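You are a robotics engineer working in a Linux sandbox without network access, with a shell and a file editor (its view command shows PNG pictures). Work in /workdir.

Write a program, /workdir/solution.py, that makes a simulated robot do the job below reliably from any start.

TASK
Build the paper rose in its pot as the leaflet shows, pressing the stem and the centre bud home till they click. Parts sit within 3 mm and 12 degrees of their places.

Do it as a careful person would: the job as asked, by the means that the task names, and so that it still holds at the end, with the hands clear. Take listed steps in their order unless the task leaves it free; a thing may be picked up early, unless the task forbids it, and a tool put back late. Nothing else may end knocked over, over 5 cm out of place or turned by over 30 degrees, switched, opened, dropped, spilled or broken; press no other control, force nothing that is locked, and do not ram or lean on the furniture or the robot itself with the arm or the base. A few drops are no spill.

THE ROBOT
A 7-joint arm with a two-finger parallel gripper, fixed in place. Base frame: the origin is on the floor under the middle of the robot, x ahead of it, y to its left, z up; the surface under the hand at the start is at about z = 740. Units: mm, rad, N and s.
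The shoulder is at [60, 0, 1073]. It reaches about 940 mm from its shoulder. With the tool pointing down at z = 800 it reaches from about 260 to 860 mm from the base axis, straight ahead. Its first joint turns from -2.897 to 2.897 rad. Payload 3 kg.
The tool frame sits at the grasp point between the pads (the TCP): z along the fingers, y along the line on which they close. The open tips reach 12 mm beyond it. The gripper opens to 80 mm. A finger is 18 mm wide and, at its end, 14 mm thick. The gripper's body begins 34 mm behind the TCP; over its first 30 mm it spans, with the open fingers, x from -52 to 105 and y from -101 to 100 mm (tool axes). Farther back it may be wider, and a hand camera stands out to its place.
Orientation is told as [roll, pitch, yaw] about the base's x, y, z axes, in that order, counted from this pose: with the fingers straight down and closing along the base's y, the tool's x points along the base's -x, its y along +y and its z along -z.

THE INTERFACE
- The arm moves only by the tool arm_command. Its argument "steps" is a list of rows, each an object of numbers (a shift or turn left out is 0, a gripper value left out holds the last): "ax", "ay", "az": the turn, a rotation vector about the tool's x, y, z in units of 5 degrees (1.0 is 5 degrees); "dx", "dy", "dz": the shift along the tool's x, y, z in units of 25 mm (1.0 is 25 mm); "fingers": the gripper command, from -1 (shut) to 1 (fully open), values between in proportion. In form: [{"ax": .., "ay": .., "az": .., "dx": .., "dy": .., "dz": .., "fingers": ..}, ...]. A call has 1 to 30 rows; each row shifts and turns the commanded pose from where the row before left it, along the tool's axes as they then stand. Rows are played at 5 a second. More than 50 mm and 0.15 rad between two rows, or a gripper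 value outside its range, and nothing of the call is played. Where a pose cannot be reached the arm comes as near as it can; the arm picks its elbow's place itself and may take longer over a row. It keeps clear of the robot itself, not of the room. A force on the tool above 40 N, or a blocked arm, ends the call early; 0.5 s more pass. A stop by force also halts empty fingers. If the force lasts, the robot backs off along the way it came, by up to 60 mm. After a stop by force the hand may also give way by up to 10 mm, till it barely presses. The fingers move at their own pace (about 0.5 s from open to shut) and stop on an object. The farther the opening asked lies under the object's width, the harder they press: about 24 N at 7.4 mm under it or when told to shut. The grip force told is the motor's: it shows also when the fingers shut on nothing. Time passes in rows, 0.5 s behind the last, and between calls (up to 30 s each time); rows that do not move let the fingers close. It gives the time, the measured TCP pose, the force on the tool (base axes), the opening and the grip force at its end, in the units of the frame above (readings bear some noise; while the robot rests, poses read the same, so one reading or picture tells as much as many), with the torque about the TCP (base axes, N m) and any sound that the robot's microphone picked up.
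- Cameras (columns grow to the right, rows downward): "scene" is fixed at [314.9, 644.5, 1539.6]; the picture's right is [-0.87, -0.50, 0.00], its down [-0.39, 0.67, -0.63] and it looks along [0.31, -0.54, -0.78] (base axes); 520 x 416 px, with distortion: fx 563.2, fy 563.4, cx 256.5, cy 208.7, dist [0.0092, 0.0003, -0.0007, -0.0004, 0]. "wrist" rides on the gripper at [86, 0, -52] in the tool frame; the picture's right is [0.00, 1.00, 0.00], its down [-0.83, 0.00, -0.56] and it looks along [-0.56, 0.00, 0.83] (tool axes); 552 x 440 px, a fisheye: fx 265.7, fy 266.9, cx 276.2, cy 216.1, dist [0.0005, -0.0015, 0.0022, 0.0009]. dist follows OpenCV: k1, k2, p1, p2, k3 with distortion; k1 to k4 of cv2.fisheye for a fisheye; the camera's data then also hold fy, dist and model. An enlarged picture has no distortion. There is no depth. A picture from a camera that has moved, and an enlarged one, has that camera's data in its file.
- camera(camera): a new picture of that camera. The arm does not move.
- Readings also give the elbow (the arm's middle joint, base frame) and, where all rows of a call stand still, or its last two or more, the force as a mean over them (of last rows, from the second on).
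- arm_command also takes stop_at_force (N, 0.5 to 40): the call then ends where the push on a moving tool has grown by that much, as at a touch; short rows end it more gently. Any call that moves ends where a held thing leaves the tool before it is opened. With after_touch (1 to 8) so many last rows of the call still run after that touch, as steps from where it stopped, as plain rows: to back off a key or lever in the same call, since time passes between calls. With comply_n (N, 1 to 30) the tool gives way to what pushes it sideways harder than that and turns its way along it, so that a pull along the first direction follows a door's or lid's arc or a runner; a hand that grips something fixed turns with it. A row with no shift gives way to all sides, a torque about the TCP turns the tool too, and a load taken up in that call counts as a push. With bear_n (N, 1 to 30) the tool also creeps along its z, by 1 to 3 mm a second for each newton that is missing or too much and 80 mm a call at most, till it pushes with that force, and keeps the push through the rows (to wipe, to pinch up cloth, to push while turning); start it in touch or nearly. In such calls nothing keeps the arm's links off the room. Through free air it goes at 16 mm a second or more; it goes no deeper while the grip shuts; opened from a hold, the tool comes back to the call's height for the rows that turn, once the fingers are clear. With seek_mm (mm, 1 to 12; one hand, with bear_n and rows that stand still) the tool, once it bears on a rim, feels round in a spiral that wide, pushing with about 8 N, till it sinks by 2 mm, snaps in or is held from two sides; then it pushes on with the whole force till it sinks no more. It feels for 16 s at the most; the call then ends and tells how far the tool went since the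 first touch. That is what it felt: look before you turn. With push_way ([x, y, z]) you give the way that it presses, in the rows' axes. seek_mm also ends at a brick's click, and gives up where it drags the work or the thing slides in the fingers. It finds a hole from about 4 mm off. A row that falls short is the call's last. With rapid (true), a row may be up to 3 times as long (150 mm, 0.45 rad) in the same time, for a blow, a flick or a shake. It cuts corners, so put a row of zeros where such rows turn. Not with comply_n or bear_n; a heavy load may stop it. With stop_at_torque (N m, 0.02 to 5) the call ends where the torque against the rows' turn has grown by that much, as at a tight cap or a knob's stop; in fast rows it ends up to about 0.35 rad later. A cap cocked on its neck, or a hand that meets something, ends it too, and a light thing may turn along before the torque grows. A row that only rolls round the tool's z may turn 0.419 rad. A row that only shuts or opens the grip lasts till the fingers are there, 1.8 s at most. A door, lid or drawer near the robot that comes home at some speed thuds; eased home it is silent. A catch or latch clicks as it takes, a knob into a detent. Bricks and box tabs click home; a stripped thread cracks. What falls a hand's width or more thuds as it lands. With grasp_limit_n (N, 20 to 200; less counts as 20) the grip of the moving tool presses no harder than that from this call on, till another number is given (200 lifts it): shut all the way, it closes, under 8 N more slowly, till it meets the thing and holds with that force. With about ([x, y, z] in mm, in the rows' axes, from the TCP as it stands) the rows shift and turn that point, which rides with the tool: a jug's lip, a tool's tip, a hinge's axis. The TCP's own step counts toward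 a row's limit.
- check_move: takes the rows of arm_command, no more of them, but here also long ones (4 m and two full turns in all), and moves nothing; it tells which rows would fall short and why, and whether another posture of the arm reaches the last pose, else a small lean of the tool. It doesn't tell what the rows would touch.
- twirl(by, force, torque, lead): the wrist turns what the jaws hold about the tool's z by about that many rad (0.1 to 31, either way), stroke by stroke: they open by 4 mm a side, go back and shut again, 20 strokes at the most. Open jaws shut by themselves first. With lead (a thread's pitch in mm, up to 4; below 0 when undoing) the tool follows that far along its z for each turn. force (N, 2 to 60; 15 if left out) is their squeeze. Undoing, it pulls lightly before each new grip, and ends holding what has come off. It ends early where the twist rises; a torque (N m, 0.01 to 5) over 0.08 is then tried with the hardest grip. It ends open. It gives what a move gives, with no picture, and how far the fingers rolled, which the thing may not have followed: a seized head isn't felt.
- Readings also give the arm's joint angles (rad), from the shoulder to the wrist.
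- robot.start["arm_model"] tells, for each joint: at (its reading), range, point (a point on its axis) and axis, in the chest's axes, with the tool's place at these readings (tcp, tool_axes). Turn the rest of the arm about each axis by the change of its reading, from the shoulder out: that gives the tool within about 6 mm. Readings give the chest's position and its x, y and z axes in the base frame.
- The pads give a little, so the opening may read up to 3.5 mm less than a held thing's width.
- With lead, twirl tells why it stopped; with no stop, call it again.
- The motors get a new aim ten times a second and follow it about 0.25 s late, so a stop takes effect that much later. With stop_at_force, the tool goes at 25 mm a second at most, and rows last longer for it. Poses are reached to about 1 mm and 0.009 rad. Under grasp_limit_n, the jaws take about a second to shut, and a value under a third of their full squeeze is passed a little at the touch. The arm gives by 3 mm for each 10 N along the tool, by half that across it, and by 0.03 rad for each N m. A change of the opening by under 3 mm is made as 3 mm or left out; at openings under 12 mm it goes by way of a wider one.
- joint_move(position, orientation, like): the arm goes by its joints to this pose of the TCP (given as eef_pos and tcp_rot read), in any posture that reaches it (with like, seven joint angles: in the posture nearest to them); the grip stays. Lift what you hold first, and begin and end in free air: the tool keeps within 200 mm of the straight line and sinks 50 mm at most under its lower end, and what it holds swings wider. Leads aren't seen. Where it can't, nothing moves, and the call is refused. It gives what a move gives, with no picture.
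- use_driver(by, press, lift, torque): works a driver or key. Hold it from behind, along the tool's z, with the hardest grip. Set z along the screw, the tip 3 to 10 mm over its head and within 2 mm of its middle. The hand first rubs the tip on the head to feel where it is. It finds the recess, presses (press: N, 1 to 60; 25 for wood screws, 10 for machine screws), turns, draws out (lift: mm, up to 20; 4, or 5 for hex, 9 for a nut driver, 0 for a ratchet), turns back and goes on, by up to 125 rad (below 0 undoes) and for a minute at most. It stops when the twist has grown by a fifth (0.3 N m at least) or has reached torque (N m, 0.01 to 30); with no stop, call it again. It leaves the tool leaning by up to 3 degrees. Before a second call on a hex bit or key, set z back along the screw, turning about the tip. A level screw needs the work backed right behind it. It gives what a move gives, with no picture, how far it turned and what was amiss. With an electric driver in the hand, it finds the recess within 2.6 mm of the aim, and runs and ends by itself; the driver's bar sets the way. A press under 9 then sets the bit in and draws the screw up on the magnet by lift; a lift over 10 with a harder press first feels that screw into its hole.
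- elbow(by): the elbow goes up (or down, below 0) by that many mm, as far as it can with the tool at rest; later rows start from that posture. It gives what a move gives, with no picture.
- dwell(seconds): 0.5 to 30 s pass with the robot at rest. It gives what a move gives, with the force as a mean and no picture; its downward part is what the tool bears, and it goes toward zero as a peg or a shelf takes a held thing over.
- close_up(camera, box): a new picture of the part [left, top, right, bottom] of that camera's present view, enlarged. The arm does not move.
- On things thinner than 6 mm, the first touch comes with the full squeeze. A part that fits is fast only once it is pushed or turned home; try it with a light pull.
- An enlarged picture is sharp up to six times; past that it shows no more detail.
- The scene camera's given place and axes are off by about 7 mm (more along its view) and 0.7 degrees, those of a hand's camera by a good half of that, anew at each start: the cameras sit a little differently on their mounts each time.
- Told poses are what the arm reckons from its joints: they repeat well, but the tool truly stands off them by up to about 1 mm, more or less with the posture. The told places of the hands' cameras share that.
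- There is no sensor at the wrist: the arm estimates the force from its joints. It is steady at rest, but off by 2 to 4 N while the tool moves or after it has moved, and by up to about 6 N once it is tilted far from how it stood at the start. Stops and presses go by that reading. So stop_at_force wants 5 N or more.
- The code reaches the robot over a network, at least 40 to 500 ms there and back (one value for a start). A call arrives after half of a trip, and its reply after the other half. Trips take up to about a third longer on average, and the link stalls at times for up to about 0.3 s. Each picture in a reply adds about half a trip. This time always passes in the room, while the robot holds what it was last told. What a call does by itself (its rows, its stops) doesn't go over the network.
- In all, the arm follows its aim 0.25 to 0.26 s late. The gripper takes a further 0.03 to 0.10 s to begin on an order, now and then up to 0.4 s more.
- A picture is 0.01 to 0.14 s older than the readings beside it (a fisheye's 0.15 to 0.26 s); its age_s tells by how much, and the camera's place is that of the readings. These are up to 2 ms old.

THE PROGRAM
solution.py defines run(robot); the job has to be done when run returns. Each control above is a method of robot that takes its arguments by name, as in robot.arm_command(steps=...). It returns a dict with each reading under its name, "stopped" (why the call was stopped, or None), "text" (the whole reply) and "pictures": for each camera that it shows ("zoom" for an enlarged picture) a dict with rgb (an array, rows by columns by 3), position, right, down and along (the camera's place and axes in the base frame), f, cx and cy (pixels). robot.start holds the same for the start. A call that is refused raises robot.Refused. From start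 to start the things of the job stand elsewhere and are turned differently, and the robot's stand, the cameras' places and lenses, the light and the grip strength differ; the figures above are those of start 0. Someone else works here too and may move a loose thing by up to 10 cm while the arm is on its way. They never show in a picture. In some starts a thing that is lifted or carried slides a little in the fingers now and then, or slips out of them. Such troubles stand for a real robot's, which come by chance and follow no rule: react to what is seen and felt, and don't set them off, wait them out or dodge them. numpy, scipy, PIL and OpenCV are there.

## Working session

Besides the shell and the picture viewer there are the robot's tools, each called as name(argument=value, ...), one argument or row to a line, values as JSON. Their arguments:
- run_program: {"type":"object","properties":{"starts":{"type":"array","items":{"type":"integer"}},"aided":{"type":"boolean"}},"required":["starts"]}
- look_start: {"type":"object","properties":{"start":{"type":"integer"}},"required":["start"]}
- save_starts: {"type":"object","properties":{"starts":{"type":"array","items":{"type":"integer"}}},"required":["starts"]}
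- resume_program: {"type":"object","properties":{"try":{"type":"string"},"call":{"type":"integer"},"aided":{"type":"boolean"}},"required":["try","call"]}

Start 0 reads:
t: 0.0
eef_pos: [406.2, 100.1, 1085.5]
tcp_rot: [0.0, 0.002, 0.0]
force: [0.0, 0.0, 0.0]
moment: [0.0, 0.0, 0.0]
width: 80.1
grip_force: 0.1
joint angles: [0.271, -0.599, 0.009, 2.608, 0.005, 1.134, 0.276]
elbow: [-46.0, -29.0, 1381.1]
chest position: [0.0, 0.0, 1073.0]
chest axes: [[1.0, 0.0, 0.0], [0.0, 1.0, 0.0], [0.0, 0.0, 1.0]]
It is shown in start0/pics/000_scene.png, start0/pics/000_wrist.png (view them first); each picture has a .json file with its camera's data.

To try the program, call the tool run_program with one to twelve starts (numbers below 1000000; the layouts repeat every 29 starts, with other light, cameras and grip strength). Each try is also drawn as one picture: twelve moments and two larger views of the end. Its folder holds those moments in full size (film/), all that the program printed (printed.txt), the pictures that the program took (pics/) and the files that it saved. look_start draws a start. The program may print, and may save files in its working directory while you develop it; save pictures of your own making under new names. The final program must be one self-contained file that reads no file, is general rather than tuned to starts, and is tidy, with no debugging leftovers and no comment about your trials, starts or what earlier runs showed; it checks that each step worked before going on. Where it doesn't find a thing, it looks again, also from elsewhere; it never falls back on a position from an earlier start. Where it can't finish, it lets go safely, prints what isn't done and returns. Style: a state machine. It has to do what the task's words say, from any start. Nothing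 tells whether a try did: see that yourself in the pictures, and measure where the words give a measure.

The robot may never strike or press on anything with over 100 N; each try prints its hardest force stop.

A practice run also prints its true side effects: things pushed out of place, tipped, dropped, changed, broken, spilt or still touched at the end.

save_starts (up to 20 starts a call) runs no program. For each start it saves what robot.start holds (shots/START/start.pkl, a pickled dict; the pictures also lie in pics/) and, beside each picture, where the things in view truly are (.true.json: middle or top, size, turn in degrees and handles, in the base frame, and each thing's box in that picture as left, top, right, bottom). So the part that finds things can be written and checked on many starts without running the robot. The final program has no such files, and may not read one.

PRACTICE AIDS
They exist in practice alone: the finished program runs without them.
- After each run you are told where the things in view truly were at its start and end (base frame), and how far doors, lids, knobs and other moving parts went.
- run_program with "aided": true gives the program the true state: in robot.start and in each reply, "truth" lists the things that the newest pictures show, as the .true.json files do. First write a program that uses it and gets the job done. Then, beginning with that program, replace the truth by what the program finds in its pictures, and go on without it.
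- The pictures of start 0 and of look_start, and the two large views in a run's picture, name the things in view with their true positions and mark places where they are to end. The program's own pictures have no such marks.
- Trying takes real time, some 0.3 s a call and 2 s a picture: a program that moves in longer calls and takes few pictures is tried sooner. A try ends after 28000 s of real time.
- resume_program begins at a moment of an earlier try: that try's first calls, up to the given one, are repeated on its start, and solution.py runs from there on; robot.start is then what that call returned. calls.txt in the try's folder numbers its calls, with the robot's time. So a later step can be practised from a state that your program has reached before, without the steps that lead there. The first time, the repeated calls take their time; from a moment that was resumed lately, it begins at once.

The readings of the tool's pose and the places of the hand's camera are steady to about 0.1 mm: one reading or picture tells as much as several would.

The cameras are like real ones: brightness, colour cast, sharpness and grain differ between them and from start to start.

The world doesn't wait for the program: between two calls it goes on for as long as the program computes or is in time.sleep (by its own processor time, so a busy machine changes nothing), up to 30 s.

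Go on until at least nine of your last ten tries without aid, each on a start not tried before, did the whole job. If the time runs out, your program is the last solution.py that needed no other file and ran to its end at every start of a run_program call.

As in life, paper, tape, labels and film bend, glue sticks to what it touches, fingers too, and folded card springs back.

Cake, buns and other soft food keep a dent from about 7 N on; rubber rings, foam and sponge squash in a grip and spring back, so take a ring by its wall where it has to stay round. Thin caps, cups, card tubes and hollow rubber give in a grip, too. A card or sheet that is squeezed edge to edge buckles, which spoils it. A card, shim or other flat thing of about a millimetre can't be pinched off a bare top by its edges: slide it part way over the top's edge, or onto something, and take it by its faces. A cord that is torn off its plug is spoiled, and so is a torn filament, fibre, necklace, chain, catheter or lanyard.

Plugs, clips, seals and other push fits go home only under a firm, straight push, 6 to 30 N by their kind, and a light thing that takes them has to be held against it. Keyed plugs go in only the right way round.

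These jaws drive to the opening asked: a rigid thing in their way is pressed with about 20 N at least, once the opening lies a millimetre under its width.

```bash
cd /workdir; ls -laR . | head -50; cat start0/pics/*.json; nproc; free -g; python3 -c "import cv2, scipy, numpy; print(cv2.__version__, scipy.__version__, numpy.__version__)"
```

```text
.:
total 16
drwxr-xr-x  4 agent agent 4096 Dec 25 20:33 .
drwxr-xr-x 22 root  root  4096 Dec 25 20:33 ..
drwxr-xr-x  2 agent agent 4096 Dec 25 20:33 pics
drwxr-xr-x  3 agent agent 4096 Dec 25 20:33 start0

./pics:
total 8
drwxr-xr-x 2 agent agent 4096 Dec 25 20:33 .
drwxr-xr-x 4 agent agent 4096 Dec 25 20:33 ..

./start0:
total 12
drwxr-xr-x 3 agent agent 4096 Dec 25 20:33 .
drwxr-xr-x 4 agent agent 4096 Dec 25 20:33 ..
drwxr-xr-x 2 agent agent 4096 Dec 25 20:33 pics

./start0/pics:
total 644
drwxr-xr-x 2 agent agent   4096 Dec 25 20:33 .
drwxr-xr-x 3 agent agent   4096 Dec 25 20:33 ..
-rw-r--r-- 1 agent agent    276 Jan  1  1970 000_scene.json
-rw-r--r-- 1 agent agent 347377 Jan  1  1970 000_scene.png
-rw-r--r-- 1 agent agent    268 Jan  1  1970 000_wrist.json
-rw-r--r-- 1 agent agent 293595 Jan  1  1970 000_wrist.png
{"position": [314.9, 644.5, 1539.6], "right": [-0.8661, -0.4998, 0.0], "down": [-0.3887, 0.6736, -0.6287], "along": [0.3142, -0.5445, -0.7777], "f": 563.2, "cx": 256.5, "cy": 208.7, "fy": 563.4, "dist": [0.0092, 0.0003, -0.0007, -0.0004, 0], "model": "radial", "age_s": 0.125}{"position": [320.6, 99.8, 1136.6], "right": [0.0002, 1.0, 0.0003], "down": [0.8278, -0.0003, 0.5609], "along": [0.5609, 0.0002, -0.8279], "f": 265.7, "cx": 276.2, "cy": 216.1, "fy": 266.9, "dist": [0.0005, -0.0015, 0.0022, 0.0009], "model": "fisheye", "age_s": 0.173}2
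               total        used        free      shared  buff/cache   available
Mem:               3           0           3           0           0           3
Swap:              0           0           0
4.12.0 1.16.1 2.3.5
```

View /workdir/start0/pics/000_scene.png

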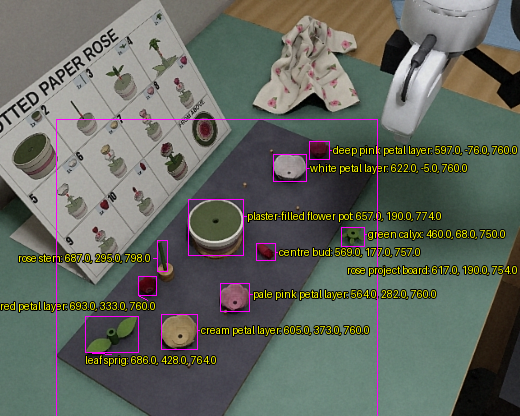

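View /workdir/start0/pics/000_wrist.png

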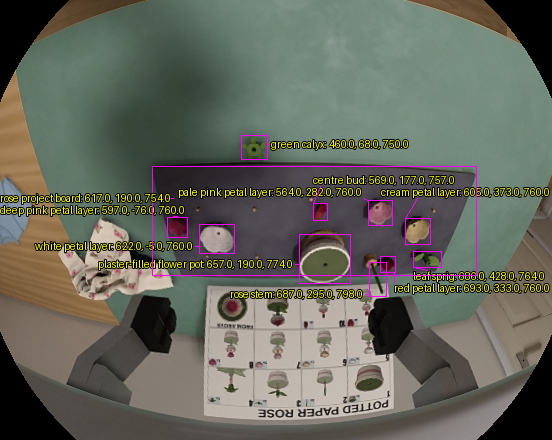

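save_starts(
  starts=[0,1,2,3,4,5,6,7,8,9,10,11,12,13,14],
)

```text
shots/0: start.pkl, pics/000_scene.true.json, pics/000_wrist.true.json
shots/1: start.pkl, pics/000_scene.true.json, pics/000_wrist.true.json
shots/2: start.pkl, pics/000_scene.true.json, pics/000_wrist.true.json
shots/3: start.pkl, pics/000_scene.true.json, pics/000_wrist.true.json
shots/4: start.pkl, pics/000_scene.true.json, pics/000_wrist.true.json
shots/5: start.pkl, pics/000_scene.true.json, pics/000_wrist.true.json
shots/6: start.pkl, pics/000_scene.true.json, pics/000_wrist.true.json
shots/7: start.pkl, pics/000_scene.true.json, pics/000_wrist.true.json
shots/8: start.pkl, pics/000_scene.true.json, pics/000_wrist.true.json
shots/9: start.pkl, pics/000_scene.true.json, pics/000_wrist.true.json
shots/10: start.pkl, pics/000_scene.true.json, pics/000_wrist.true.json
shots/11: start.pkl, pics/000_scene.true.json, pics/000_wrist.true.json
shots/12: start.pkl, pics/000_scene.true.json, pics/000_wrist.true.json
shots/13: start.pkl, pics/000_scene.true.json, pics/000_wrist.true.json
shots/14: start.pkl, pics/000_scene.true.json, pics/000_wrist.true.json
```

```bash
cd /workdir; ls -R shots/0; cat shots/0/pics/000_scene.true.json; echo; python3 -c "
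import pickle
d=pickle.load(open('shots/0/start.pkl','rb'))
for k,v in d.items():
    if k=='pictures':
        for c,p in v.items(): print(c,{a:(b if a!='rgb' else b.shape) for a,b in p.items()})
    else: print(k,v)
"
```

```text
shots/0:
pics
start.pkl

shots/0/pics:
000_scene.json
000_scene.png
000_scene.true.json
000_wrist.json
000_wrist.png
000_wrist.true.json
{"time_s": 0.0, "things": [{"name": "leaf sprig", "centre": [686.0, 428.0, 764.0], "size": [88.0, 24.0, 30.0], "yaw": -109.0, "tilt": 0, "foot_top_z": [749.0, 779.0], "box": [85, 316, 138, 352]}, {"name": "green calyx", "centre": [460.0, 68.0, 750.0], "size": [39.0, 41.0, 20.0], "yaw": -34.0, "tilt": 0, "foot_top_z": [740.0, 760.0], "box": [341, 227, 364, 246]}, {"name": "white petal layer", "centre": [622.0, -5.0, 760.0], "size": [60.0, 60.0, 22.0], "yaw": 178.0, "tilt": 0, "foot_top_z": [749.0, 771.0], "box": [273, 154, 306, 181]}, {"name": "cream petal layer", "centre": [605.0, 373.0, 760.0], "size": [52.0, 52.0, 22.0], "yaw": 100.0, "tilt": 0, "foot_top_z": [749.0, 771.0], "box": [161, 314, 197, 349]}, {"name": "pale pink petal layer", "centre": [564.0, 282.0, 760.0], "size": [43.0, 43.0, 22.0], "yaw": -62.0, "tilt": 0, "foot_top_z": [749.0, 771.0], "box": [220, 283, 249, 311]}, {"name": "deep pink petal layer", "centre": [597.0, -76.0, 760.0], "size": [35.0, 35.0, 22.0], "yaw": -47.0, "tilt": 0, "foot_top_z": [749.0, 771.0], "box": [309, 141, 329, 159]}, {"name": "red petal layer", "centre": [693.0, 333.0, 760.0], "size": [26.0, 26.0, 22.0], "yaw": 164.0, "tilt": 0, "foot_top_z": [749.0, 771.0], "box": [138, 276, 156, 295]}, {"name": "rose stem", "centre": [687.0, 295.0, 798.0], "size": [6.0, 6.0, 98.0], "yaw": -90.0, "tilt": 0, "foot_top_z": [749.0, 847.0], "box": [157, 240, 167, 271]}, {"name": "centre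 bud", "centre": [569.0, 177.0, 757.0], "size": [17.0, 17.0, 31.0], "yaw": -18.0, "tilt": 89, "foot_top_z": [749.0, 766.0], "box": [256, 243, 275, 260]}, {"name": "plaster-filled flower pot", "centre": [657.0, 190.0, 774.0], "size": [92.0, 92.0, 50.0], "yaw": -90.0, "tilt": 0, "foot_top_z": [749.0, 799.0], "box": [188, 199, 243, 255]}, {"name": "rose project board", "centre": [617.0, 190.0, 754.0], "size": [600.0, 260.0, 29.0], "yaw": -90.0, "tilt": 0, "foot_top_z": [740.0, 769.0], "box": [56, 119, 377, 422]}]}
stopped None
text t: 0.0
eef_pos: [406.2, 100.1, 1085.5]
tcp_rot: [0.0, 0.002, 0.0]
force: [0.0, 0.0, 0.0]
moment: [0.0, 0.0, 0.0]
width: 80.1
grip_force: 0.1
joint angles: [0.271, -0.599, 0.009, 2.608, 0.005, 1.134, 0.276]
elbow: [-46.0, -29.0, 1381.1]
chest position: [0.0, 0.0, 1073.0]
chest axes: [[1.0, 0.0, 0.0], [0.0, 1.0, 0.0], [0.0, 0.0, 1.0]]
t 0.0
eef_pos [406.2, 100.1, 1085.5]
tcp_rot [0.0, 0.002, 0.0]
force [0.0, 0.0, 0.0]
moment [0.0, 0.0, 0.0]
width 80.1
grip_force 0.1
joint angles [0.271, -0.599, 0.009, 2.608, 0.005, 1.134, 0.276]
elbow [-46.0, -29.0, 1381.1]
chest position [0.0, 0.0, 1073.0]
chest axes [[1.0, 0.0, 0.0], [0.0, 1.0, 0.0], [0.0, 0.0, 1.0]]
scene {'position': array([ 314.9,  644.5, 1539.6]), 'right': array([-0.8661, -0.4998,  0.    ]), 'down': array([-0.3887,  0.6736, -0.6287]), 'along': array([ 0.3142, -0.5445, -0.7777]), 'f': 563.2, 'cx': 256.5, 'cy': 208.7, 'fy': 563.4, 'dist': array([ 0.0092,  0.0003, -0.0007, -0.0004,  0.    ]), 'model': 'radial', 'age_s': 0.125, 'rgb': (416, 520, 3)}
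wrist {'position': array([ 320.6,   99.8, 1136.6]), 'right': array([2.e-04, 1.e+00, 3.e-04]), 'down': array([ 8.278e-01, -3.000e-04,  5.609e-01]), 'along': array([ 5.609e-01,  2.000e-04, -8.279e-01]), 'f': 265.7, 'cx': 276.2, 'cy': 216.1, 'fy': 266.9, 'dist': array([ 0.0005, -0.0015,  0.0022,  0.0009]), 'model': 'fisheye', 'age_s': 0.173, 'rgb': (440, 552, 3)}
arm_model {'at': [0.27088, -0.59847, 0.00942, 2.607, 0.00593, 1.13516, 0.27611], 'range': [[-2.86234, 2.86234], [-1.72788, 1.72788], [-2.86234, 2.86234], [0.10472, 3.03687], [-2.86234, 2.86234], [-0.57596, 3.12414], [-3.64774, 2.07694]], 'point': [[60.0, 0.0, 0.0], [60.0, 0.0, 0.0], [-111.5, -47.6, 261.1], [-46.1, -28.7, 307.6], [322.1, 76.2, 219.5], [322.1, 76.2, 219.5], [406.5, 100.1, 112.3]], 'axis': [[0.0, 0.0, 1.0], [-0.2675, 0.9635, 0.0], [-0.5429, -0.1507, 0.8262], [-0.275, 0.9614, -0.0053], [0.8714, 0.2469, -0.4239], [-0.2726, 0.9621, 0.0], [-0.002, -0.0005, -1.0]], 'slides': [False, False, False, False, False, False, False], 'tcp': [406.3, 100.0, 12.3], 'tool_axes': [[-1.0, 0.0, 0.002], [0.0, 1.0, -0.0005], [-0.002, -0.0005, -1.0]]}
```

save_starts(
  starts=[15,16,17,18,19,20,21,22,23,24,25,26,27,28],
)

```text
shots/15: start.pkl, pics/000_scene.true.json, pics/000_wrist.true.json
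shots/16: start.pkl, pics/000_scene.true.json, pics/000_wrist.true.json
shots/17: start.pkl, pics/000_scene.true.json, pics/000_wrist.true.json
shots/18: start.pkl, pics/000_scene.true.json, pics/000_wrist.true.json
shots/19: start.pkl, pics/000_scene.true.json, pics/000_wrist.true.json
shots/20: start.pkl, pics/000_scene.true.json, pics/000_wrist.true.json
shots/21: start.pkl, pics/000_scene.true.json, pics/000_wrist.true.json
shots/22: start.pkl, pics/000_scene.true.json, pics/000_wrist.true.json
shots/23: start.pkl, pics/000_scene.true.json, pics/000_wrist.true.json
shots/24: start.pkl, pics/000_scene.true.json, pics/000_wrist.true.json
shots/25: start.pkl, pics/000_scene.true.json, pics/000_wrist.true.json
shots/26: start.pkl, pics/000_scene.true.json, pics/000_wrist.true.json
shots/27: start.pkl, pics/000_scene.true.json, pics/000_wrist.true.json
shots/28: start.pkl, pics/000_scene.true.json, pics/000_wrist.true.json
```

```bash
cd /workdir; python3 -c "
import pickle, json, numpy as np
from PIL import Image
for s in range(29):
    d=pickle.load(open(f'shots/{s}/start.pkl','rb'))
    t={}
    for c in ['scene','wrist']:
        for x in json.load(open(f'shots/{s}/pics/000_{c}.true.json'))['things']: t[x['name']]=x
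    print(s,d['eef_pos'],d['tcp_rot'],d['chest position'],d['pictures']['scene']['position'], d['pictures']['scene']['rgb'].shape, d['pictures']['wrist']['rgb'].shape)
    if s<8:
      for n,x in t.items(): print('    ',n,x['centre'],x['size'],x['yaw'],x['tilt'],x['foot_top_z'])
for c in ['scene','wrist']:
  for k in range(3):
    ims=[pickle.load(open(f'shots/{s}/start.pkl','rb'))['pictures'][c]['rgb'] for s in range(k*12,min(29,k*12+12))]
    h=max(i.shape[0] for i in ims); w=max(i.shape[1] for i in ims)
    M=np.zeros((h*3,w*4,3),np.uint8)
    for j,i in enumerate(ims): M[j//4*h:j//4*h+i.shape[0], j%4*w:j%4*w+i.shape[1]]=i
    Image.fromarray(M).save(f'pics/m_{c}{k}.png')
"
```

```text
0 [406.2, 100.1, 1085.5] [0.0, 0.002, 0.0] [0.0, 0.0, 1073.0] [ 314.9  644.5 1539.6] (416, 520, 3) (440, 552, 3)
     leaf sprig [686.0, 428.0, 764.0] [88.0, 24.0, 30.0] -109.0 0 [749.0, 779.0]
     green calyx [460.0, 68.0, 750.0] [39.0, 41.0, 20.0] -34.0 0 [740.0, 760.0]
     white petal layer [622.0, -5.0, 760.0] [60.0, 60.0, 22.0] 178.0 0 [749.0, 771.0]
     cream petal layer [605.0, 373.0, 760.0] [52.0, 52.0, 22.0] 100.0 0 [749.0, 771.0]
     pale pink petal layer [564.0, 282.0, 760.0] [43.0, 43.0, 22.0] -62.0 0 [749.0, 771.0]
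     deep pink petal layer [597.0, -76.0, 760.0] [35.0, 35.0, 22.0] -47.0 0 [749.0, 771.0]
     red petal layer [693.0, 333.0, 760.0] [26.0, 26.0, 22.0] 164.0 0 [749.0, 771.0]
     rose stem [687.0, 295.0, 798.0] [6.0, 6.0, 98.0] -90.0 0 [749.0, 847.0]
     centre bud [569.0, 177.0, 757.0] [17.0, 17.0, 31.0] -18.0 89 [749.0, 766.0]
     plaster-filled flower pot [657.0, 190.0, 774.0] [92.0, 92.0, 50.0] -90.0 0 [749.0, 799.0]
     rose project board [617.0, 190.0, 754.0] [600.0, 260.0, 29.0] -90.0 0 [740.0, 769.0]
1 [432.4, 147.2, 1049.3] [0.0, 0.0, 0.0] [-0.1, 0.0, 1073.0] [-177.5  643.7 1455.7] (416, 520, 3) (440, 552, 3)
     leaf sprig [422.0, 695.0, 764.0] [88.0, 24.0, 30.0] -98.0 0 [749.0, 779.0]
     green calyx [301.0, 607.0, 759.0] [39.0, 41.0, 20.0] -150.0 0 [749.0, 769.0]
     white petal layer [716.0, 387.0, 760.0] [60.0, 60.0, 22.0] -120.0 0 [749.0, 771.0]
     cream petal layer [349.0, 438.0, 751.0] [52.0, 52.0, 22.0] -119.0 0 [740.0, 762.0]
     pale pink petal layer [629.0, 365.0, 760.0] [43.0, 43.0, 22.0] -153.0 0 [749.0, 771.0]
     deep pink petal layer [611.0, 229.0, 760.0] [35.0, 35.0, 22.0] 173.0 0 [749.0, 771.0]
     red petal layer [451.0, 241.0, 751.0] [26.0, 26.0, 22.0] -75.0 0 [740.0, 762.0]
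     rose stem [525.0, 588.0, 798.0] [6.0, 6.0, 98.0] -45.0 0 [749.0, 847.0]
     centre bud [521.0, 394.0, 764.0] [17.0, 17.0, 31.0] -45.0 0 [749.0, 780.0]
2 [42.4, 407.2, 1063.5] [0.002, -0.002, 0.002] [-0.0, 0.2, 1073.0] [-242.7  818.1 1448.2] (416, 520, 3) (440, 552, 3)
     leaf sprig [158.0, 723.0, 764.0] [88.0, 24.0, 30.0] -41.0 0 [749.0, 779.0]
     green calyx [307.0, 783.0, 759.0] [39.0, 41.0, 20.0] 87.0 0 [749.0, 769.0]
     white petal layer [431.0, 404.0, 760.0] [60.0, 60.0, 22.0] 47.0 0 [749.0, 771.0]
     cream petal layer [259.0, 706.0, 760.0] [52.0, 52.0, 22.0] -150.0 0 [749.0, 771.0]
     pale pink petal layer [525.0, 344.0, 760.0] [43.0, 43.0, 22.0] 42.0 0 [749.0, 771.0]
     deep pink petal layer [499.0, 514.0, 760.0] [35.0, 35.0, 22.0] -48.0 0 [749.0, 771.0]
     red petal layer [327.0, 582.0, 760.0] [26.0, 26.0, 22.0] -86.0 0 [749.0, 771.0]
     rose stem [383.0, 730.0, 798.0] [6.0, 6.0, 98.0] -45.0 0 [749.0, 847.0]
     centre bud [399.0, 696.0, 757.0] [17.0, 17.0, 31.0] -97.0 89 [749.0, 766.0]
3 [332.6, 377.5, 1094.8] [0.0, 0.0, 0.002] [-0.1, -0.1, 1073.0] [  94.9 -352.9 1487.8] (416, 520, 3) (440, 552, 3)
     leaf sprig [615.0, 385.0, 764.0] [88.0, 24.0, 30.0] -130.0 0 [749.0, 779.0]
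     green calyx [504.0, 334.0, 759.0] [39.0, 41.0, 20.0] -102.0 0 [749.0, 769.0]
     white petal layer [607.0, -139.0, 760.0] [60.0, 60.0, 22.0] 81.0 0 [749.0, 771.0]
     cream petal layer [631.0, 247.0, 760.0] [52.0, 52.0, 22.0] 103.0 0 [749.0, 771.0]
     pale pink petal layer [716.0, -38.0, 760.0] [43.0, 43.0, 22.0] -56.0 0 [749.0, 771.0]
     deep pink petal layer [455.0, -33.0, 751.0] [35.0, 35.0, 22.0] 60.0 0 [740.0, 762.0]
     red petal layer [527.0, -185.0, 760.0] [26.0, 26.0, 22.0] 54.0 0 [749.0, 771.0]
     rose stem [687.0, 195.0, 798.0] [6.0, 6.0, 98.0] -90.0 0 [749.0, 847.0]
     centre bud [566.0, 97.0, 757.0] [17.0, 17.0, 31.0] 33.0 89 [749.0, 766.0]
4 [456.1, -164.8, 1071.7] [0.002, 0.0, -0.003] [0.1, 0.1, 1073.0] [ 253.3  576.6 1574.2] (416, 520, 3) (440, 552, 3)
     leaf sprig [668.0, 312.0, 764.0] [88.0, 24.0, 30.0] 89.0 0 [749.0, 779.0]
     green calyx [494.0, 162.0, 759.0] [39.0, 41.0, 20.0] 63.0 0 [749.0, 769.0]
     white petal layer [730.0, -236.0, 760.0] [60.0, 60.0, 22.0] -13.0 0 [749.0, 771.0]
     cream petal layer [500.0, 275.0, 760.0] [52.0, 52.0, 22.0] 112.0 0 [749.0, 771.0]
     pale pink petal layer [495.0, 47.0, 760.0] [43.0, 43.0, 22.0] -166.0 0 [749.0, 771.0]
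     deep pink petal layer [370.0, -90.0, 751.0] [35.0, 35.0, 22.0] -171.0 0 [740.0, 762.0]
     red petal layer [554.0, -241.0, 760.0] [26.0, 26.0, 22.0] -52.0 0 [749.0, 771.0]
     rose stem [687.0, 145.0, 798.0] [6.0, 6.0, 98.0] -90.0 0 [749.0, 847.0]
     centre bud [578.0, 69.0, 757.0] [17.0, 17.0, 31.0] 112.0 89 [749.0, 766.0]
     plaster-filled flower pot [657.0, 40.0, 774.0] [92.0, 92.0, 50.0] -90.0 0 [749.0, 799.0]
     rose project board [617.0, 40.0, 754.0] [600.0, 260.0, 29.0] -90.0 0 [740.0, 769.0]
5 [512.2, -158.4, 1050.1] [0.0, -0.002, -0.002] [-0.0, -0.0, 1073.2] [-115.6  743.1 1716.8] (416, 520, 3) (440, 552, 3)
     leaf sprig [699.0, 419.0, 764.0] [88.0, 24.0, 30.0] 89.0 0 [749.0, 779.0]
     green calyx [619.0, 466.0, 759.0] [39.0, 41.0, 20.0] 75.0 0 [749.0, 769.0]
     white petal layer [527.0, 118.0, 756.0] [60.0, 60.0, 22.0] -123.0 25 [729.0, 784.0]
     cream petal layer [538.0, 294.0, 760.0] [52.0, 52.0, 22.0] 12.0 0 [749.0, 771.0]
     pale pink petal layer [766.0, -23.0, 760.0] [43.0, 43.0, 22.0] -96.0 0 [749.0, 771.0]
     deep pink petal layer [741.0, -97.0, 760.0] [35.0, 35.0, 22.0] 162.0 0 [749.0, 771.0]
     red petal layer [649.0, 268.0, 760.0] [26.0, 26.0, 22.0] 171.0 0 [749.0, 771.0]
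     rose stem [737.0, 295.0, 798.0] [6.0, 6.0, 98.0] -90.0 0 [749.0, 847.0]
     centre bud [600.0, 225.0, 757.0] [17.0, 17.0, 31.0] 147.0 89 [749.0, 766.0]Traceback (most recent call last):
  File "<string>", line 11, in <module>
    for n,x in t.items(): print('    ',n,x['centre'],x['size'],x['yaw'],x['tilt'],x['foot_top_z'])
                                                     ~^^^^^^^^
KeyError: 'size'
```

View /workdir/pics/m_scene0.png

```text
The path /workdir/pics/m_scene0.png does not exist. Please provide a valid path.
```

```bash
cd /workdir; cat > summ.py <<'E'
import pickle, json, numpy as np
from PIL import Image
for s in range(29):
    d=pickle.load(open(f'shots/{s}/start.pkl','rb'))
    t={}
    for c in ['scene','wrist']:
        for x in json.load(open(f'shots/{s}/pics/000_{c}.true.json'))['things']: t[x['name']]=x
    pot=t.get('plaster-filled flower pot',{}); b=t.get('rose project board',{})
    print(s,d['eef_pos'],'pot',pot.get('centre'),'board',b.get('centre'),b.get('yaw'),'stem',t['rose stem']['centre'], 'cam',d['pictures']['scene']['position'])
    odd=[(n,x.get('centre'),x.get('tilt')) if 'size' in x else x for n,x in t.items() if x.get('tilt',1)!=0 or x['foot_top_z'][0]!=749 and 'board' not in n]
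    print('     ',odd, 'maxr',max(round(np.hypot(*x['centre'][:2])) for x in t.values() if 'size' in x), len(t))
for c in ['scene','wrist']:
  for k in range(3):
    ims=[pickle.load(open(f'shots/{s}/start.pkl','rb'))['pictures'][c]['rgb'] for s in range(k*12,min(29,k*12+12))]
    h=max(i.shape[0] for i in ims); w=max(i.shape[1] for i in ims)
    M=np.zeros((h*3,w*4,3),np.uint8)
    for j,i in enumerate(ims): M[j//4*h:j//4*h+i.shape[0], j%4*w:j%4*w+i.shape[1]]=i
    Image.fromarray(M).save(f'pics/m_{c}{k}.png')
E
python3 summ.py
```

```text
0 [406.2, 100.1, 1085.5] pot [657.0, 190.0, 774.0] board [617.0, 190.0, 754.0] -90.0 stem [687.0, 295.0, 798.0] cam [ 314.9  644.5 1539.6]
      [('green calyx', [460.0, 68.0, 750.0], 0), ('centre bud', [569.0, 177.0, 757.0], 89)] maxr 809 11
1 [432.4, 147.2, 1049.3] pot None board None None stem [525.0, 588.0, 798.0] cam [-177.5  643.7 1455.7]
      [('cream petal layer', [349.0, 438.0, 751.0], 0), ('red petal layer', [451.0, 241.0, 751.0], 0)] maxr 814 9
2 [42.4, 407.2, 1063.5] pot None board None None stem [383.0, 730.0, 798.0] cam [-242.7  818.1 1448.2]
      [('centre bud', [399.0, 696.0, 757.0], 89)] maxr 841 9
3 [332.6, 377.5, 1094.8] pot None board None None stem [687.0, 195.0, 798.0] cam [  94.9 -352.9 1487.8]
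      [('deep pink petal layer', [455.0, -33.0, 751.0], 0), ('centre bud', [566.0, 97.0, 757.0], 89)] maxr 726 9
4 [456.1, -164.8, 1071.7] pot [657.0, 40.0, 774.0] board [617.0, 40.0, 754.0] -90.0 stem [687.0, 145.0, 798.0] cam [ 253.3  576.6 1574.2]
      [('deep pink petal layer', [370.0, -90.0, 751.0], 0), ('centre bud', [578.0, 69.0, 757.0], 89)] maxr 767 11
5 [512.2, -158.4, 1050.1] pot None board None None stem [737.0, 295.0, 798.0] cam [-115.6  743.1 1716.8]
      [('white petal layer', [527.0, 118.0, 756.0], 25), ('centre bud', [600.0, 225.0, 757.0], 89), {'name': 'floral cloth', 'centre': [794.0, -325.0, 766.0], 'corners': [[643.0, -258.0, 753.0], [747.0, -463.0, 758.0], [881.0, -401.0, 748.0], [830.0, -135.0, 753.0]], 'top_z': 819.0, 'own_corners': [[837.0, -369.0, 740.0], [747.0, -463.0, 758.0], [662.0, -245.0, 740.0], [809.0, -143.0, 740.0]], 'lies_open': 0.29, 'box': [123, 202, 289, 313]}] maxr 815 10
6 [317.5, 401.6, 1016.4] pot None board None None stem [737.0, 195.0, 798.0] cam [ -15.9 -730.1 1603.3]
      [('centre bud', [597.0, 158.0, 757.0], 89)] maxr 767 9
7 [368.7, -315.2, 1109.5] pot None board None None stem [737.0, 145.0, 798.0] cam [-117.7  828.8 1552.7]
      [('centre bud', [629.0, 26.0, 757.0], 89)] maxr 835 9
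8 [249.7, 453.7, 1038.1] pot [507.0, 564.0, 774.0] board [479.0, 535.0, 754.0] -45.0 stem [454.0, 659.0, 798.0] cam [ 655.7 -118.3 1490. ]
      [('green calyx', [399.0, 327.0, 750.0], 0), ('red petal layer', [430.0, 384.0, 752.0], 61), ('centre bud', [481.0, 464.0, 757.0], 89)] maxr 871 11
9 [355.2, -155.8, 1080.3] pot None board None None stem [737.0, 245.0, 798.0] cam [ 268.8  651.6 1531.9]
      [('green calyx', [493.0, 262.0, 750.0], 0), ('centre bud', [627.0, 140.0, 757.0], 89)] maxr 844 9
10 [543.2, -0.2, 1102.1] pot [657.0, 90.0, 774.0] board [617.0, 90.0, 754.0] -90.0 stem [687.0, 195.0, 798.0] cam [ 241.1  535.7 1645.2]
      [('leaf sprig', [460.0, 247.0, 752.0], 110), ('red petal layer', [403.0, -158.0, 751.0], 0), ('centre bud', [578.0, 27.0, 757.0], 89), ('rose leaflet', [868.0, 135.0, 873.0], 0)] maxr 878 12
11 [326.5, 358.6, 1097.7] pot None board None None stem [787.0, 195.0, 798.0] cam [ 372.4 1107.6 1557.3]
      [('cream petal layer', [579.0, 301.0, 757.0], 38), ('deep pink petal layer', [525.0, -39.0, 751.0], 0), ('centre bud', [691.0, 42.0, 757.0], 89)] maxr 842 9
12 [476.1, -233.9, 1039.2] pot None board None None stem [837.0, 245.0, 798.0] cam [ 130.5  771.7 1767.2]
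      [('white petal layer', [629.0, -86.0, 757.0], 30), ('deep pink petal layer', [591.0, 30.0, 751.0], 0), ('centre bud', [703.0, 157.0, 757.0], 89)] maxr 932 9
13 [434.5, 189.2, 1094.3] pot None board None None stem [419.0, 694.0, 798.0] cam [-176.6  572.3 1633.8]
      [('white petal layer', [360.0, 370.0, 751.0], 0), ('centre bud', [350.0, 570.0, 757.0], 89)] maxr 864 9
14 [428.7, 69.6, 1093.9] pot None board None None stem [454.0, 659.0, 798.0] cam [-134.7  795.8 1434.1]
      [('centre bud', [422.0, 534.0, 757.0], 89)] maxr 830 9
15 [361.1, 427.8, 1078.8] pot None board None None stem [737.0, 295.0, 798.0] cam [ 423.2 -744.8 1569.3]
      [('centre bud', [627.0, 188.0, 757.0], 89)] maxr 846 9
16 [382.5, 408.9, 1049.2] pot [436.0, 634.0, 774.0] board [408.0, 606.0, 754.0] -45.0 stem [383.0, 730.0, 798.0] cam [-509.7 1053.9 1615.9]
      [('cream petal layer', [193.0, 626.0, 757.0], 35), ('centre bud', [336.0, 605.0, 757.0], 89)] maxr 852 11
17 [344.8, 441.2, 1065.7] pot [472.0, 599.0, 774.0] board [443.0, 571.0, 754.0] -45.0 stem [419.0, 694.0, 798.0] cam [ 681.4 -177.6 1404.3]
      [('pale pink petal layer', [409.0, 405.0, 755.0], 31), ('deep pink petal layer', [379.0, 315.0, 751.0], 0), ('centre bud', [431.0, 528.0, 757.0], 89)] maxr 837 11
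18 [401.7, -270.0, 1036.9] pot None board None None stem [737.0, 245.0, 798.0] cam [ 278.4  653.5 1574.8]
      [('green calyx', [653.0, 488.0, 750.0], 0), ('cream petal layer', [571.0, 448.0, 757.0], 39), ('deep pink petal layer', [459.0, 63.0, 751.0], 0), ('centre bud', [660.0, 209.0, 757.0], 89)] maxr 850 9
19 [143.5, 351.1, 1088.9] pot None board None None stem [595.0, 518.0, 798.0] cam [ 631.1 -419.4 1895.7]
      [('green calyx', [408.0, 335.0, 750.0], 0), ('pale pink petal layer', [596.0, 158.0, 751.0], 0), ('red petal layer', [810.0, 143.0, 752.0], 59), ('centre bud', [569.0, 373.0, 757.0], 89)] maxr 823 9
20 [392.9, 119.1, 1102.9] pot [657.0, 140.0, 774.0] board [617.0, 140.0, 754.0] -90.0 stem [687.0, 245.0, 798.0] cam [ 163.9 -810.7 1542.4]
      [('leaf sprig', [460.0, 331.0, 752.0], 110), ('centre bud', [588.0, 102.0, 757.0], 89)] maxr 768 11
21 [422.4, -268.1, 1096.7] pot None board None None stem [737.0, 345.0, 798.0] cam [ 138.6  794.2 1455. ]
      [('white petal layer', [529.0, 5.0, 757.0], 32), ('cream petal layer', [617.0, 557.0, 754.0], 18), ('centre bud', [608.0, 243.0, 757.0], 89)] maxr 831 9
22 [362.9, 426.3, 1084.6] pot None board None None stem [737.0, 195.0, 798.0] cam [ -84.2 -608.7 1667. ]
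      [('white petal layer', [525.0, -71.0, 756.0], 22), ('centre bud', [634.0, 142.0, 757.0], 89)] maxr 762 9
23 [366.8, -162.8, 1060.3] pot None board None None stem [737.0, 245.0, 798.0] cam [ 420.4  713.4 1503.1]
      [('white petal layer', [481.0, 65.0, 751.0], 0), ('centre bud', [633.0, 155.0, 757.0], 89)] maxr 782 9
24 [387.2, 137.0, 1113.8] pot None board None None stem [489.0, 694.0, 798.0] cam [-228.8  727.5 1382. ]
      [('centre bud', [447.0, 584.0, 757.0], 89)] maxr 849 9
25 [254.1, 394.9, 1034.0] pot None board None None stem [687.0, 245.0, 798.0] cam [ 304.8  808.  1374.5]
      [('centre bud', [564.0, 166.0, 757.0], 89)] maxr 799 9
26 [239.9, 369.5, 1035.4] pot None board [443.0, 641.0, 754.0] -45.0 stem [419.0, 765.0, 798.0] cam [-251.6  880.9 1360. ]
      [('cream petal layer', [246.0, 609.0, 751.0], 0), ('pale pink petal layer', [403.0, 440.0, 751.0], 0), ('centre bud', [395.0, 609.0, 757.0], 89)] maxr 872 10
27 [387.1, 136.9, 1115.1] pot [657.0, 90.0, 774.0] board [617.0, 90.0, 754.0] -90.0 stem [687.0, 195.0, 798.0] cam [ 262.4 -395.1 1575.7]
      [('leaf sprig', [459.0, 351.0, 752.0], 110), ('white petal layer', [542.0, -220.0, 756.0], 26), ('centre bud', [547.0, 115.0, 757.0], 89)] maxr 714 11
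28 [327.7, 357.7, 1079.2] pot [436.0, 634.0, 774.0] board [408.0, 606.0, 754.0] -45.0 stem [383.0, 730.0, 798.0] cam [-405.   759.6 1859.6]
      [('leaf sprig', [174.0, 834.0, 752.0], 110), ('white petal layer', [379.0, 395.0, 751.0], 0), ('centre bud', [393.0, 542.0, 757.0], 89)] maxr 856 11
```

View /workdir/pics/m_scene0.png

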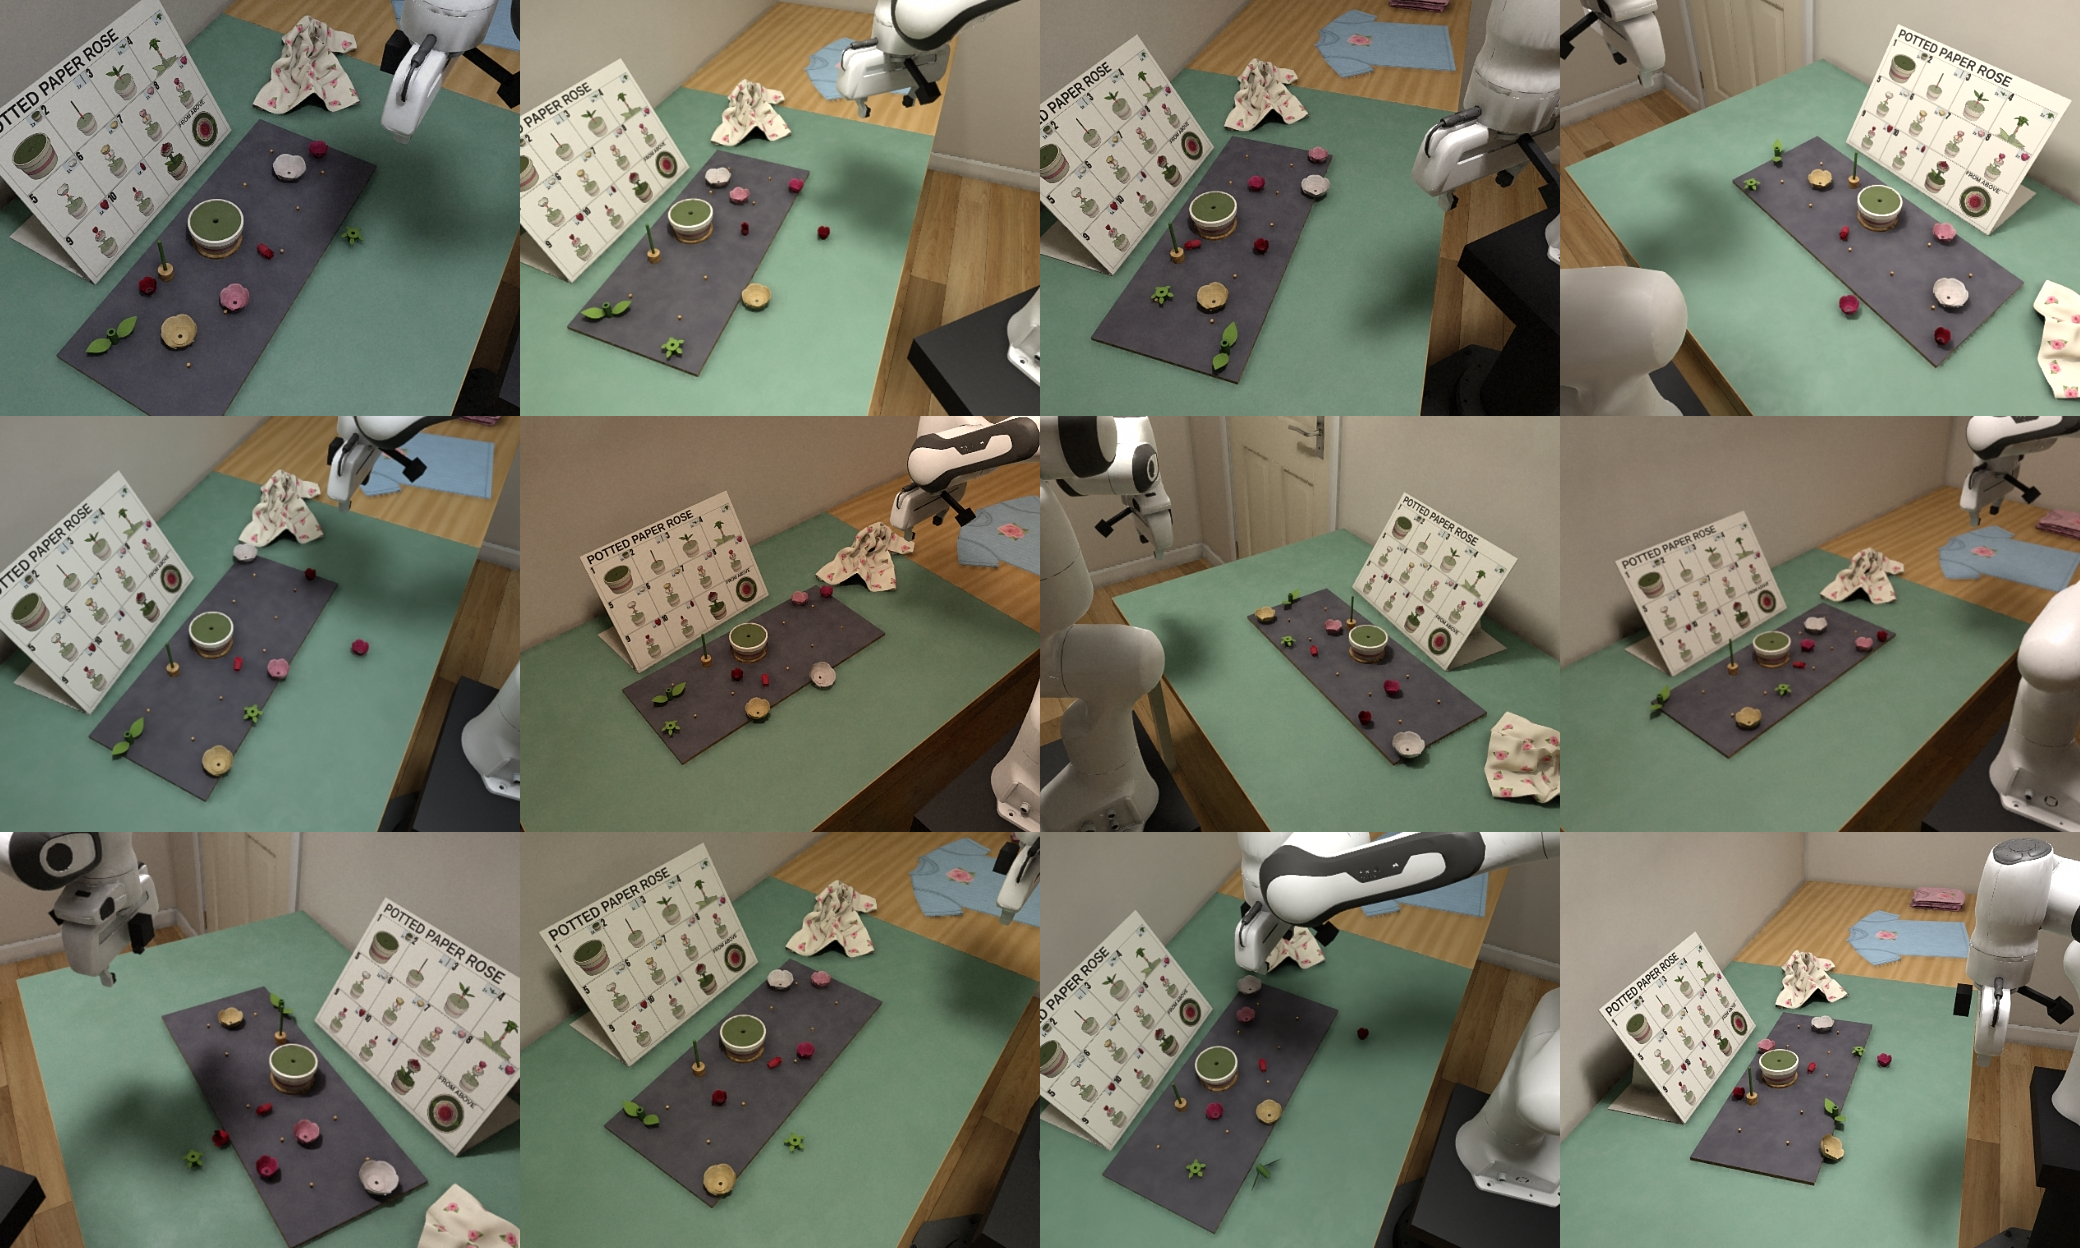

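```bash
cd /workdir; cat > solution.py <<'E'
import numpy as np
from scipy.spatial.transform import Rotation as Rot
R0=np.diag([-1.,1.,-1.])
def run(robot):
    print(robot.start.get('truth'))
    # leaflet in the wrist picture
    for box in ([200,280,300,420],[300,280,400,420]):
        r=robot.close_up(camera='wrist',box=box); print(r['text'], {k:(v if k!='rgb' else v.shape) for k,v in r['pictures']['zoom'].items()})
    r=robot.joint_move(position=[600,190,1000],orientation=[0,-0.35,0]); print(r['text'])
    r=robot.camera(camera='wrist'); print(r['text'])
    r=robot.joint_move(position=[680,230,960],orientation=[0,-0.5,0]); print(r['text'])
    r=robot.camera(camera='wrist')
    for y in (60,160,260):
        for x in (100,220,340):
            r=robot.close_up(camera='wrist',box=[x,y,x+130,y+110])
    r=robot.arm_command(steps=[{'dz':-0.4}]); print(r['text'], r['pictures'].keys())
E
```

```text
(no output)
```

run_program(
  starts=[0],
  aided=true,
)

```text
start 0: the program ran to its end; ended at 6 s after 16 calls; force stops 0; side effects: none; picture: runs/003_start0/film.png
truly, at the start (base frame, mm): leaf sprig middle [686.0, 428.0, 764.0], turned -109.0 degrees; green calyx middle [460.0, 68.0, 750.0], turned -34.0 degrees; white petal layer middle [622.0, -5.0, 760.0], turned 178.0 degrees; cream petal layer middle [605.0, 373.0, 760.0], turned 100.0 degrees; pale pink petal layer middle [564.0, 282.0, 760.0], turned -62.0 degrees; deep pink petal layer middle [597.0, -76.0, 760.0], turned -47.0 degrees; red petal layer middle [693.0, 333.0, 760.0], turned 164.0 degrees; rose stem middle [687.0, 295.0, 798.0], turned -90.0 degrees; centre bud middle [569.0, 177.0, 757.0], turned -18.0 degrees; plaster-filled flower pot middle [657.0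, 190.0, 774.0], turned -90.0 degrees; rose project board middle [617.0, 190.0, 754.0], turned -90.0 degrees
truly, at the end (base frame, mm): leaf sprig middle [686.0, 428.0, 764.0], turned -109.0 degrees; green calyx middle [460.0, 68.0, 750.0], turned -34.0 degrees; white petal layer middle [622.0, -5.0, 760.0], turned 178.0 degrees; cream petal layer middle [605.0, 373.0, 760.0], turned 100.0 degrees; pale pink petal layer middle [564.0, 282.0, 760.0], turned -62.0 degrees; red petal layer middle [693.0, 333.0, 760.0], turned 164.0 degrees; rose stem middle [687.0, 295.0, 798.0], turned -90.0 degrees; centre bud middle [569.0, 177.0, 757.0], turned -18.0 degrees; plaster-filled flower pot middle [657.0, 190.0, 774.0], turned -90.0 degrees; rose project board middle [617.0, 190.0, 754.0], turned -90.0 degrees; rose leaflet middle [876.0, 156.0, 873.0], turned -90.0 degrees
_z': [749.0, 771.0]}, {'name': 'red petal layer', 'centre': [693.0, 333.0, 760.0], 'size': [26.0, 26.0, 22.0], 'yaw': 164.0, 'tilt': 0, 'foot_top_z': [749.0, 771.0]}, {'name': 'rose stem', 'centre': [687.0, 295.0, 798.0], 'size': [6.0, 6.0, 98.0], 'yaw': -90.0, 'tilt': 0, 'foot_top_z': [749.0, 847.0]}, {'name': 'centre bud', 'centre': [569.0, 177.0, 757.0], 'size': [17.0, 17.0, 31.0], 'yaw': -18.0, 'tilt': 89, 'foot_top_z': [749.0, 766.0]}, {'name': 'plaster-filled flower pot', 'centre': [657.0, 190.0, 774.0], 'size': [92.0, 92.0, 50.0], 'yaw': -90.0, 'tilt': 0, 'foot_top_z': [749.0, 799.0]}, {'name': 'rose project board', 'centre': [617.0, 190.0, 754.0], 'size': [600.0, 260.0, 29.0], 'yaw': -90.0, 'tilt': 0, 'foot_top_z': [740.0, 769.0]}]
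2.77 times; it has an f, cx and cy of its own {'position': array([ 320.6,   99.7, 1136.6]), 'right': array([1.e-04, 1.e+00, 3.e-04]), 'down': array([ 8.279e-01, -2.000e-04,  5.608e-01]), 'along': array([ 5.608e-01,  2.000e-04, -8.279e-01]), 'f': 735.9, 'cx': 371.8, 'cy': -180.2, 'age_s': 0.176, 'rgb': (552, 552, 3)}
2.54 times; it has an f, cx and cy of its own {'position': array([ 320.7,   99.6, 1136.6]), 'right': array([3.e-04, 1.e+00, 2.e-04]), 'down': array([ 8.279e-01, -4.000e-04,  5.608e-01]), 'along': array([ 5.608e-01,  1.000e-04, -8.279e-01]), 'f': 674.6, 'cx': 26.3, 'cy': -165.2, 'age_s': 0.179, 'rgb': (552, 552, 3)}
t: 2.1
eef_pos: [600.3, 190.4, 1000.1]
tcp_rot: [0.002, -0.344, 0.001]
force: [0.7, -0.6, 1.8]
moment: [-0.11, 0.15, 0.47]
width: 80.1
grip_force: 0.0
joint angles: [0.325, 0.045, 0.021, 2.318, -0.255, 0.466, 0.555]
elbow: [151.0, 32.1, 1384.7]
chest position: [0.1, 0.0, 1073.0]
chest axes: [[1.0, 0.0, 0.0], [0.0, 1.0, 0.0], [0.0, 0.0, 1.0]]
taken
t: 3.6
eef_pos: [679.8, 230.3, 960.0]
tcp_rot: [-0.004, -0.499, -0.002]
force: [3.1, 0.3, -2.6]
moment: [-0.33, 0.08, 0.34]
width: 80.1
grip_force: 0.1
joint angles: [0.574, 0.335, -0.236, 2.098, -0.391, 0.271, 0.728]
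elbow: [221.1, 81.0, 1345.1]
chest position: [0.1, 0.0, 1073.0]
chest axes: [[1.0, 0.0, 0.0], [0.0, 1.0, 0.0], [0.0, 0.0, 1.0]]
t: 5.9
eef_pos: [674.8, 230.4, 968.5]
tcp_rot: [-0.004, -0.501, -0.002]
force: [2.7, -0.7, -1.5]
moment: [-0.15, 0.15, 0.22]
width: 80.1
grip_force: 0.0
joint angles: [0.579, 0.307, -0.237, 2.114, -0.396, 0.281, 0.73]
elbow: [215.0, 78.0, 1350.1]
joints allow a turn about the tool's z of: [2.269, -4.712]
chest position: [0.0, 0.0, 1073.0]
chest axes: [[1.0, 0.0, 0.0], [0.0, 1.0, 0.0], [0.0, 0.0, 1.0]] dict_keys([])
```

```bash
cd /workdir; ls runs/003_start0 runs/003_start0/*/; cat runs/003_start0/calls.txt; python3 -c "
from PIL import Image
import glob
fs=sorted(glob.glob('runs/003_start0/pics/*zoom*.png'))[2:]
M=Image.new('RGB',(552*3,552*3))
for j,f in enumerate(fs): M.paste(Image.open(f),(j%3*552,j//3*552))
M.rotate(180).save('pics/a.png')"
```

```text
runs/003_start0:
calls.txt
film
film.png
pics
printed.txt
solution.py

runs/003_start0/film/:
00_0s.png
01_0s.png
02_0s.png
03_5s.png
04_5s.png
05_5s.png
06_5s.png
07_5s.png
08_5s.png
09_6s.png
10_6s.png
11_6s.png

runs/003_start0/pics/:
000_scene.json
000_scene.png
000_wrist.json
000_wrist.png
001_zoom.json
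001_zoom.png
002_zoom.json
002_zoom.png
004_wrist.json
004_wrist.png
006_wrist.json
006_wrist.png
007_zoom.json
007_zoom.png
008_zoom.json
008_zoom.png
009_zoom.json
009_zoom.png
010_zoom.json
010_zoom.png
011_zoom.json
011_zoom.png
012_zoom.json
012_zoom.png
013_zoom.json
013_zoom.png
014_zoom.json
014_zoom.png
015_zoom.json
015_zoom.png
1 0.1 s close_up
2 0.2 s close_up
3 2.1 s joint_move
4 2.2 s camera
5 3.6 s joint_move
6 3.7 s camera
7 3.8 s close_up
8 4.0 s close_up
9 4.1 s close_up
10 4.3 s close_up
11 4.4 s close_up
12 4.6 s close_up
13 4.8 s close_up
14 4.9 s close_up
15 5.1 s close_up
16 5.9 s arm_command
```

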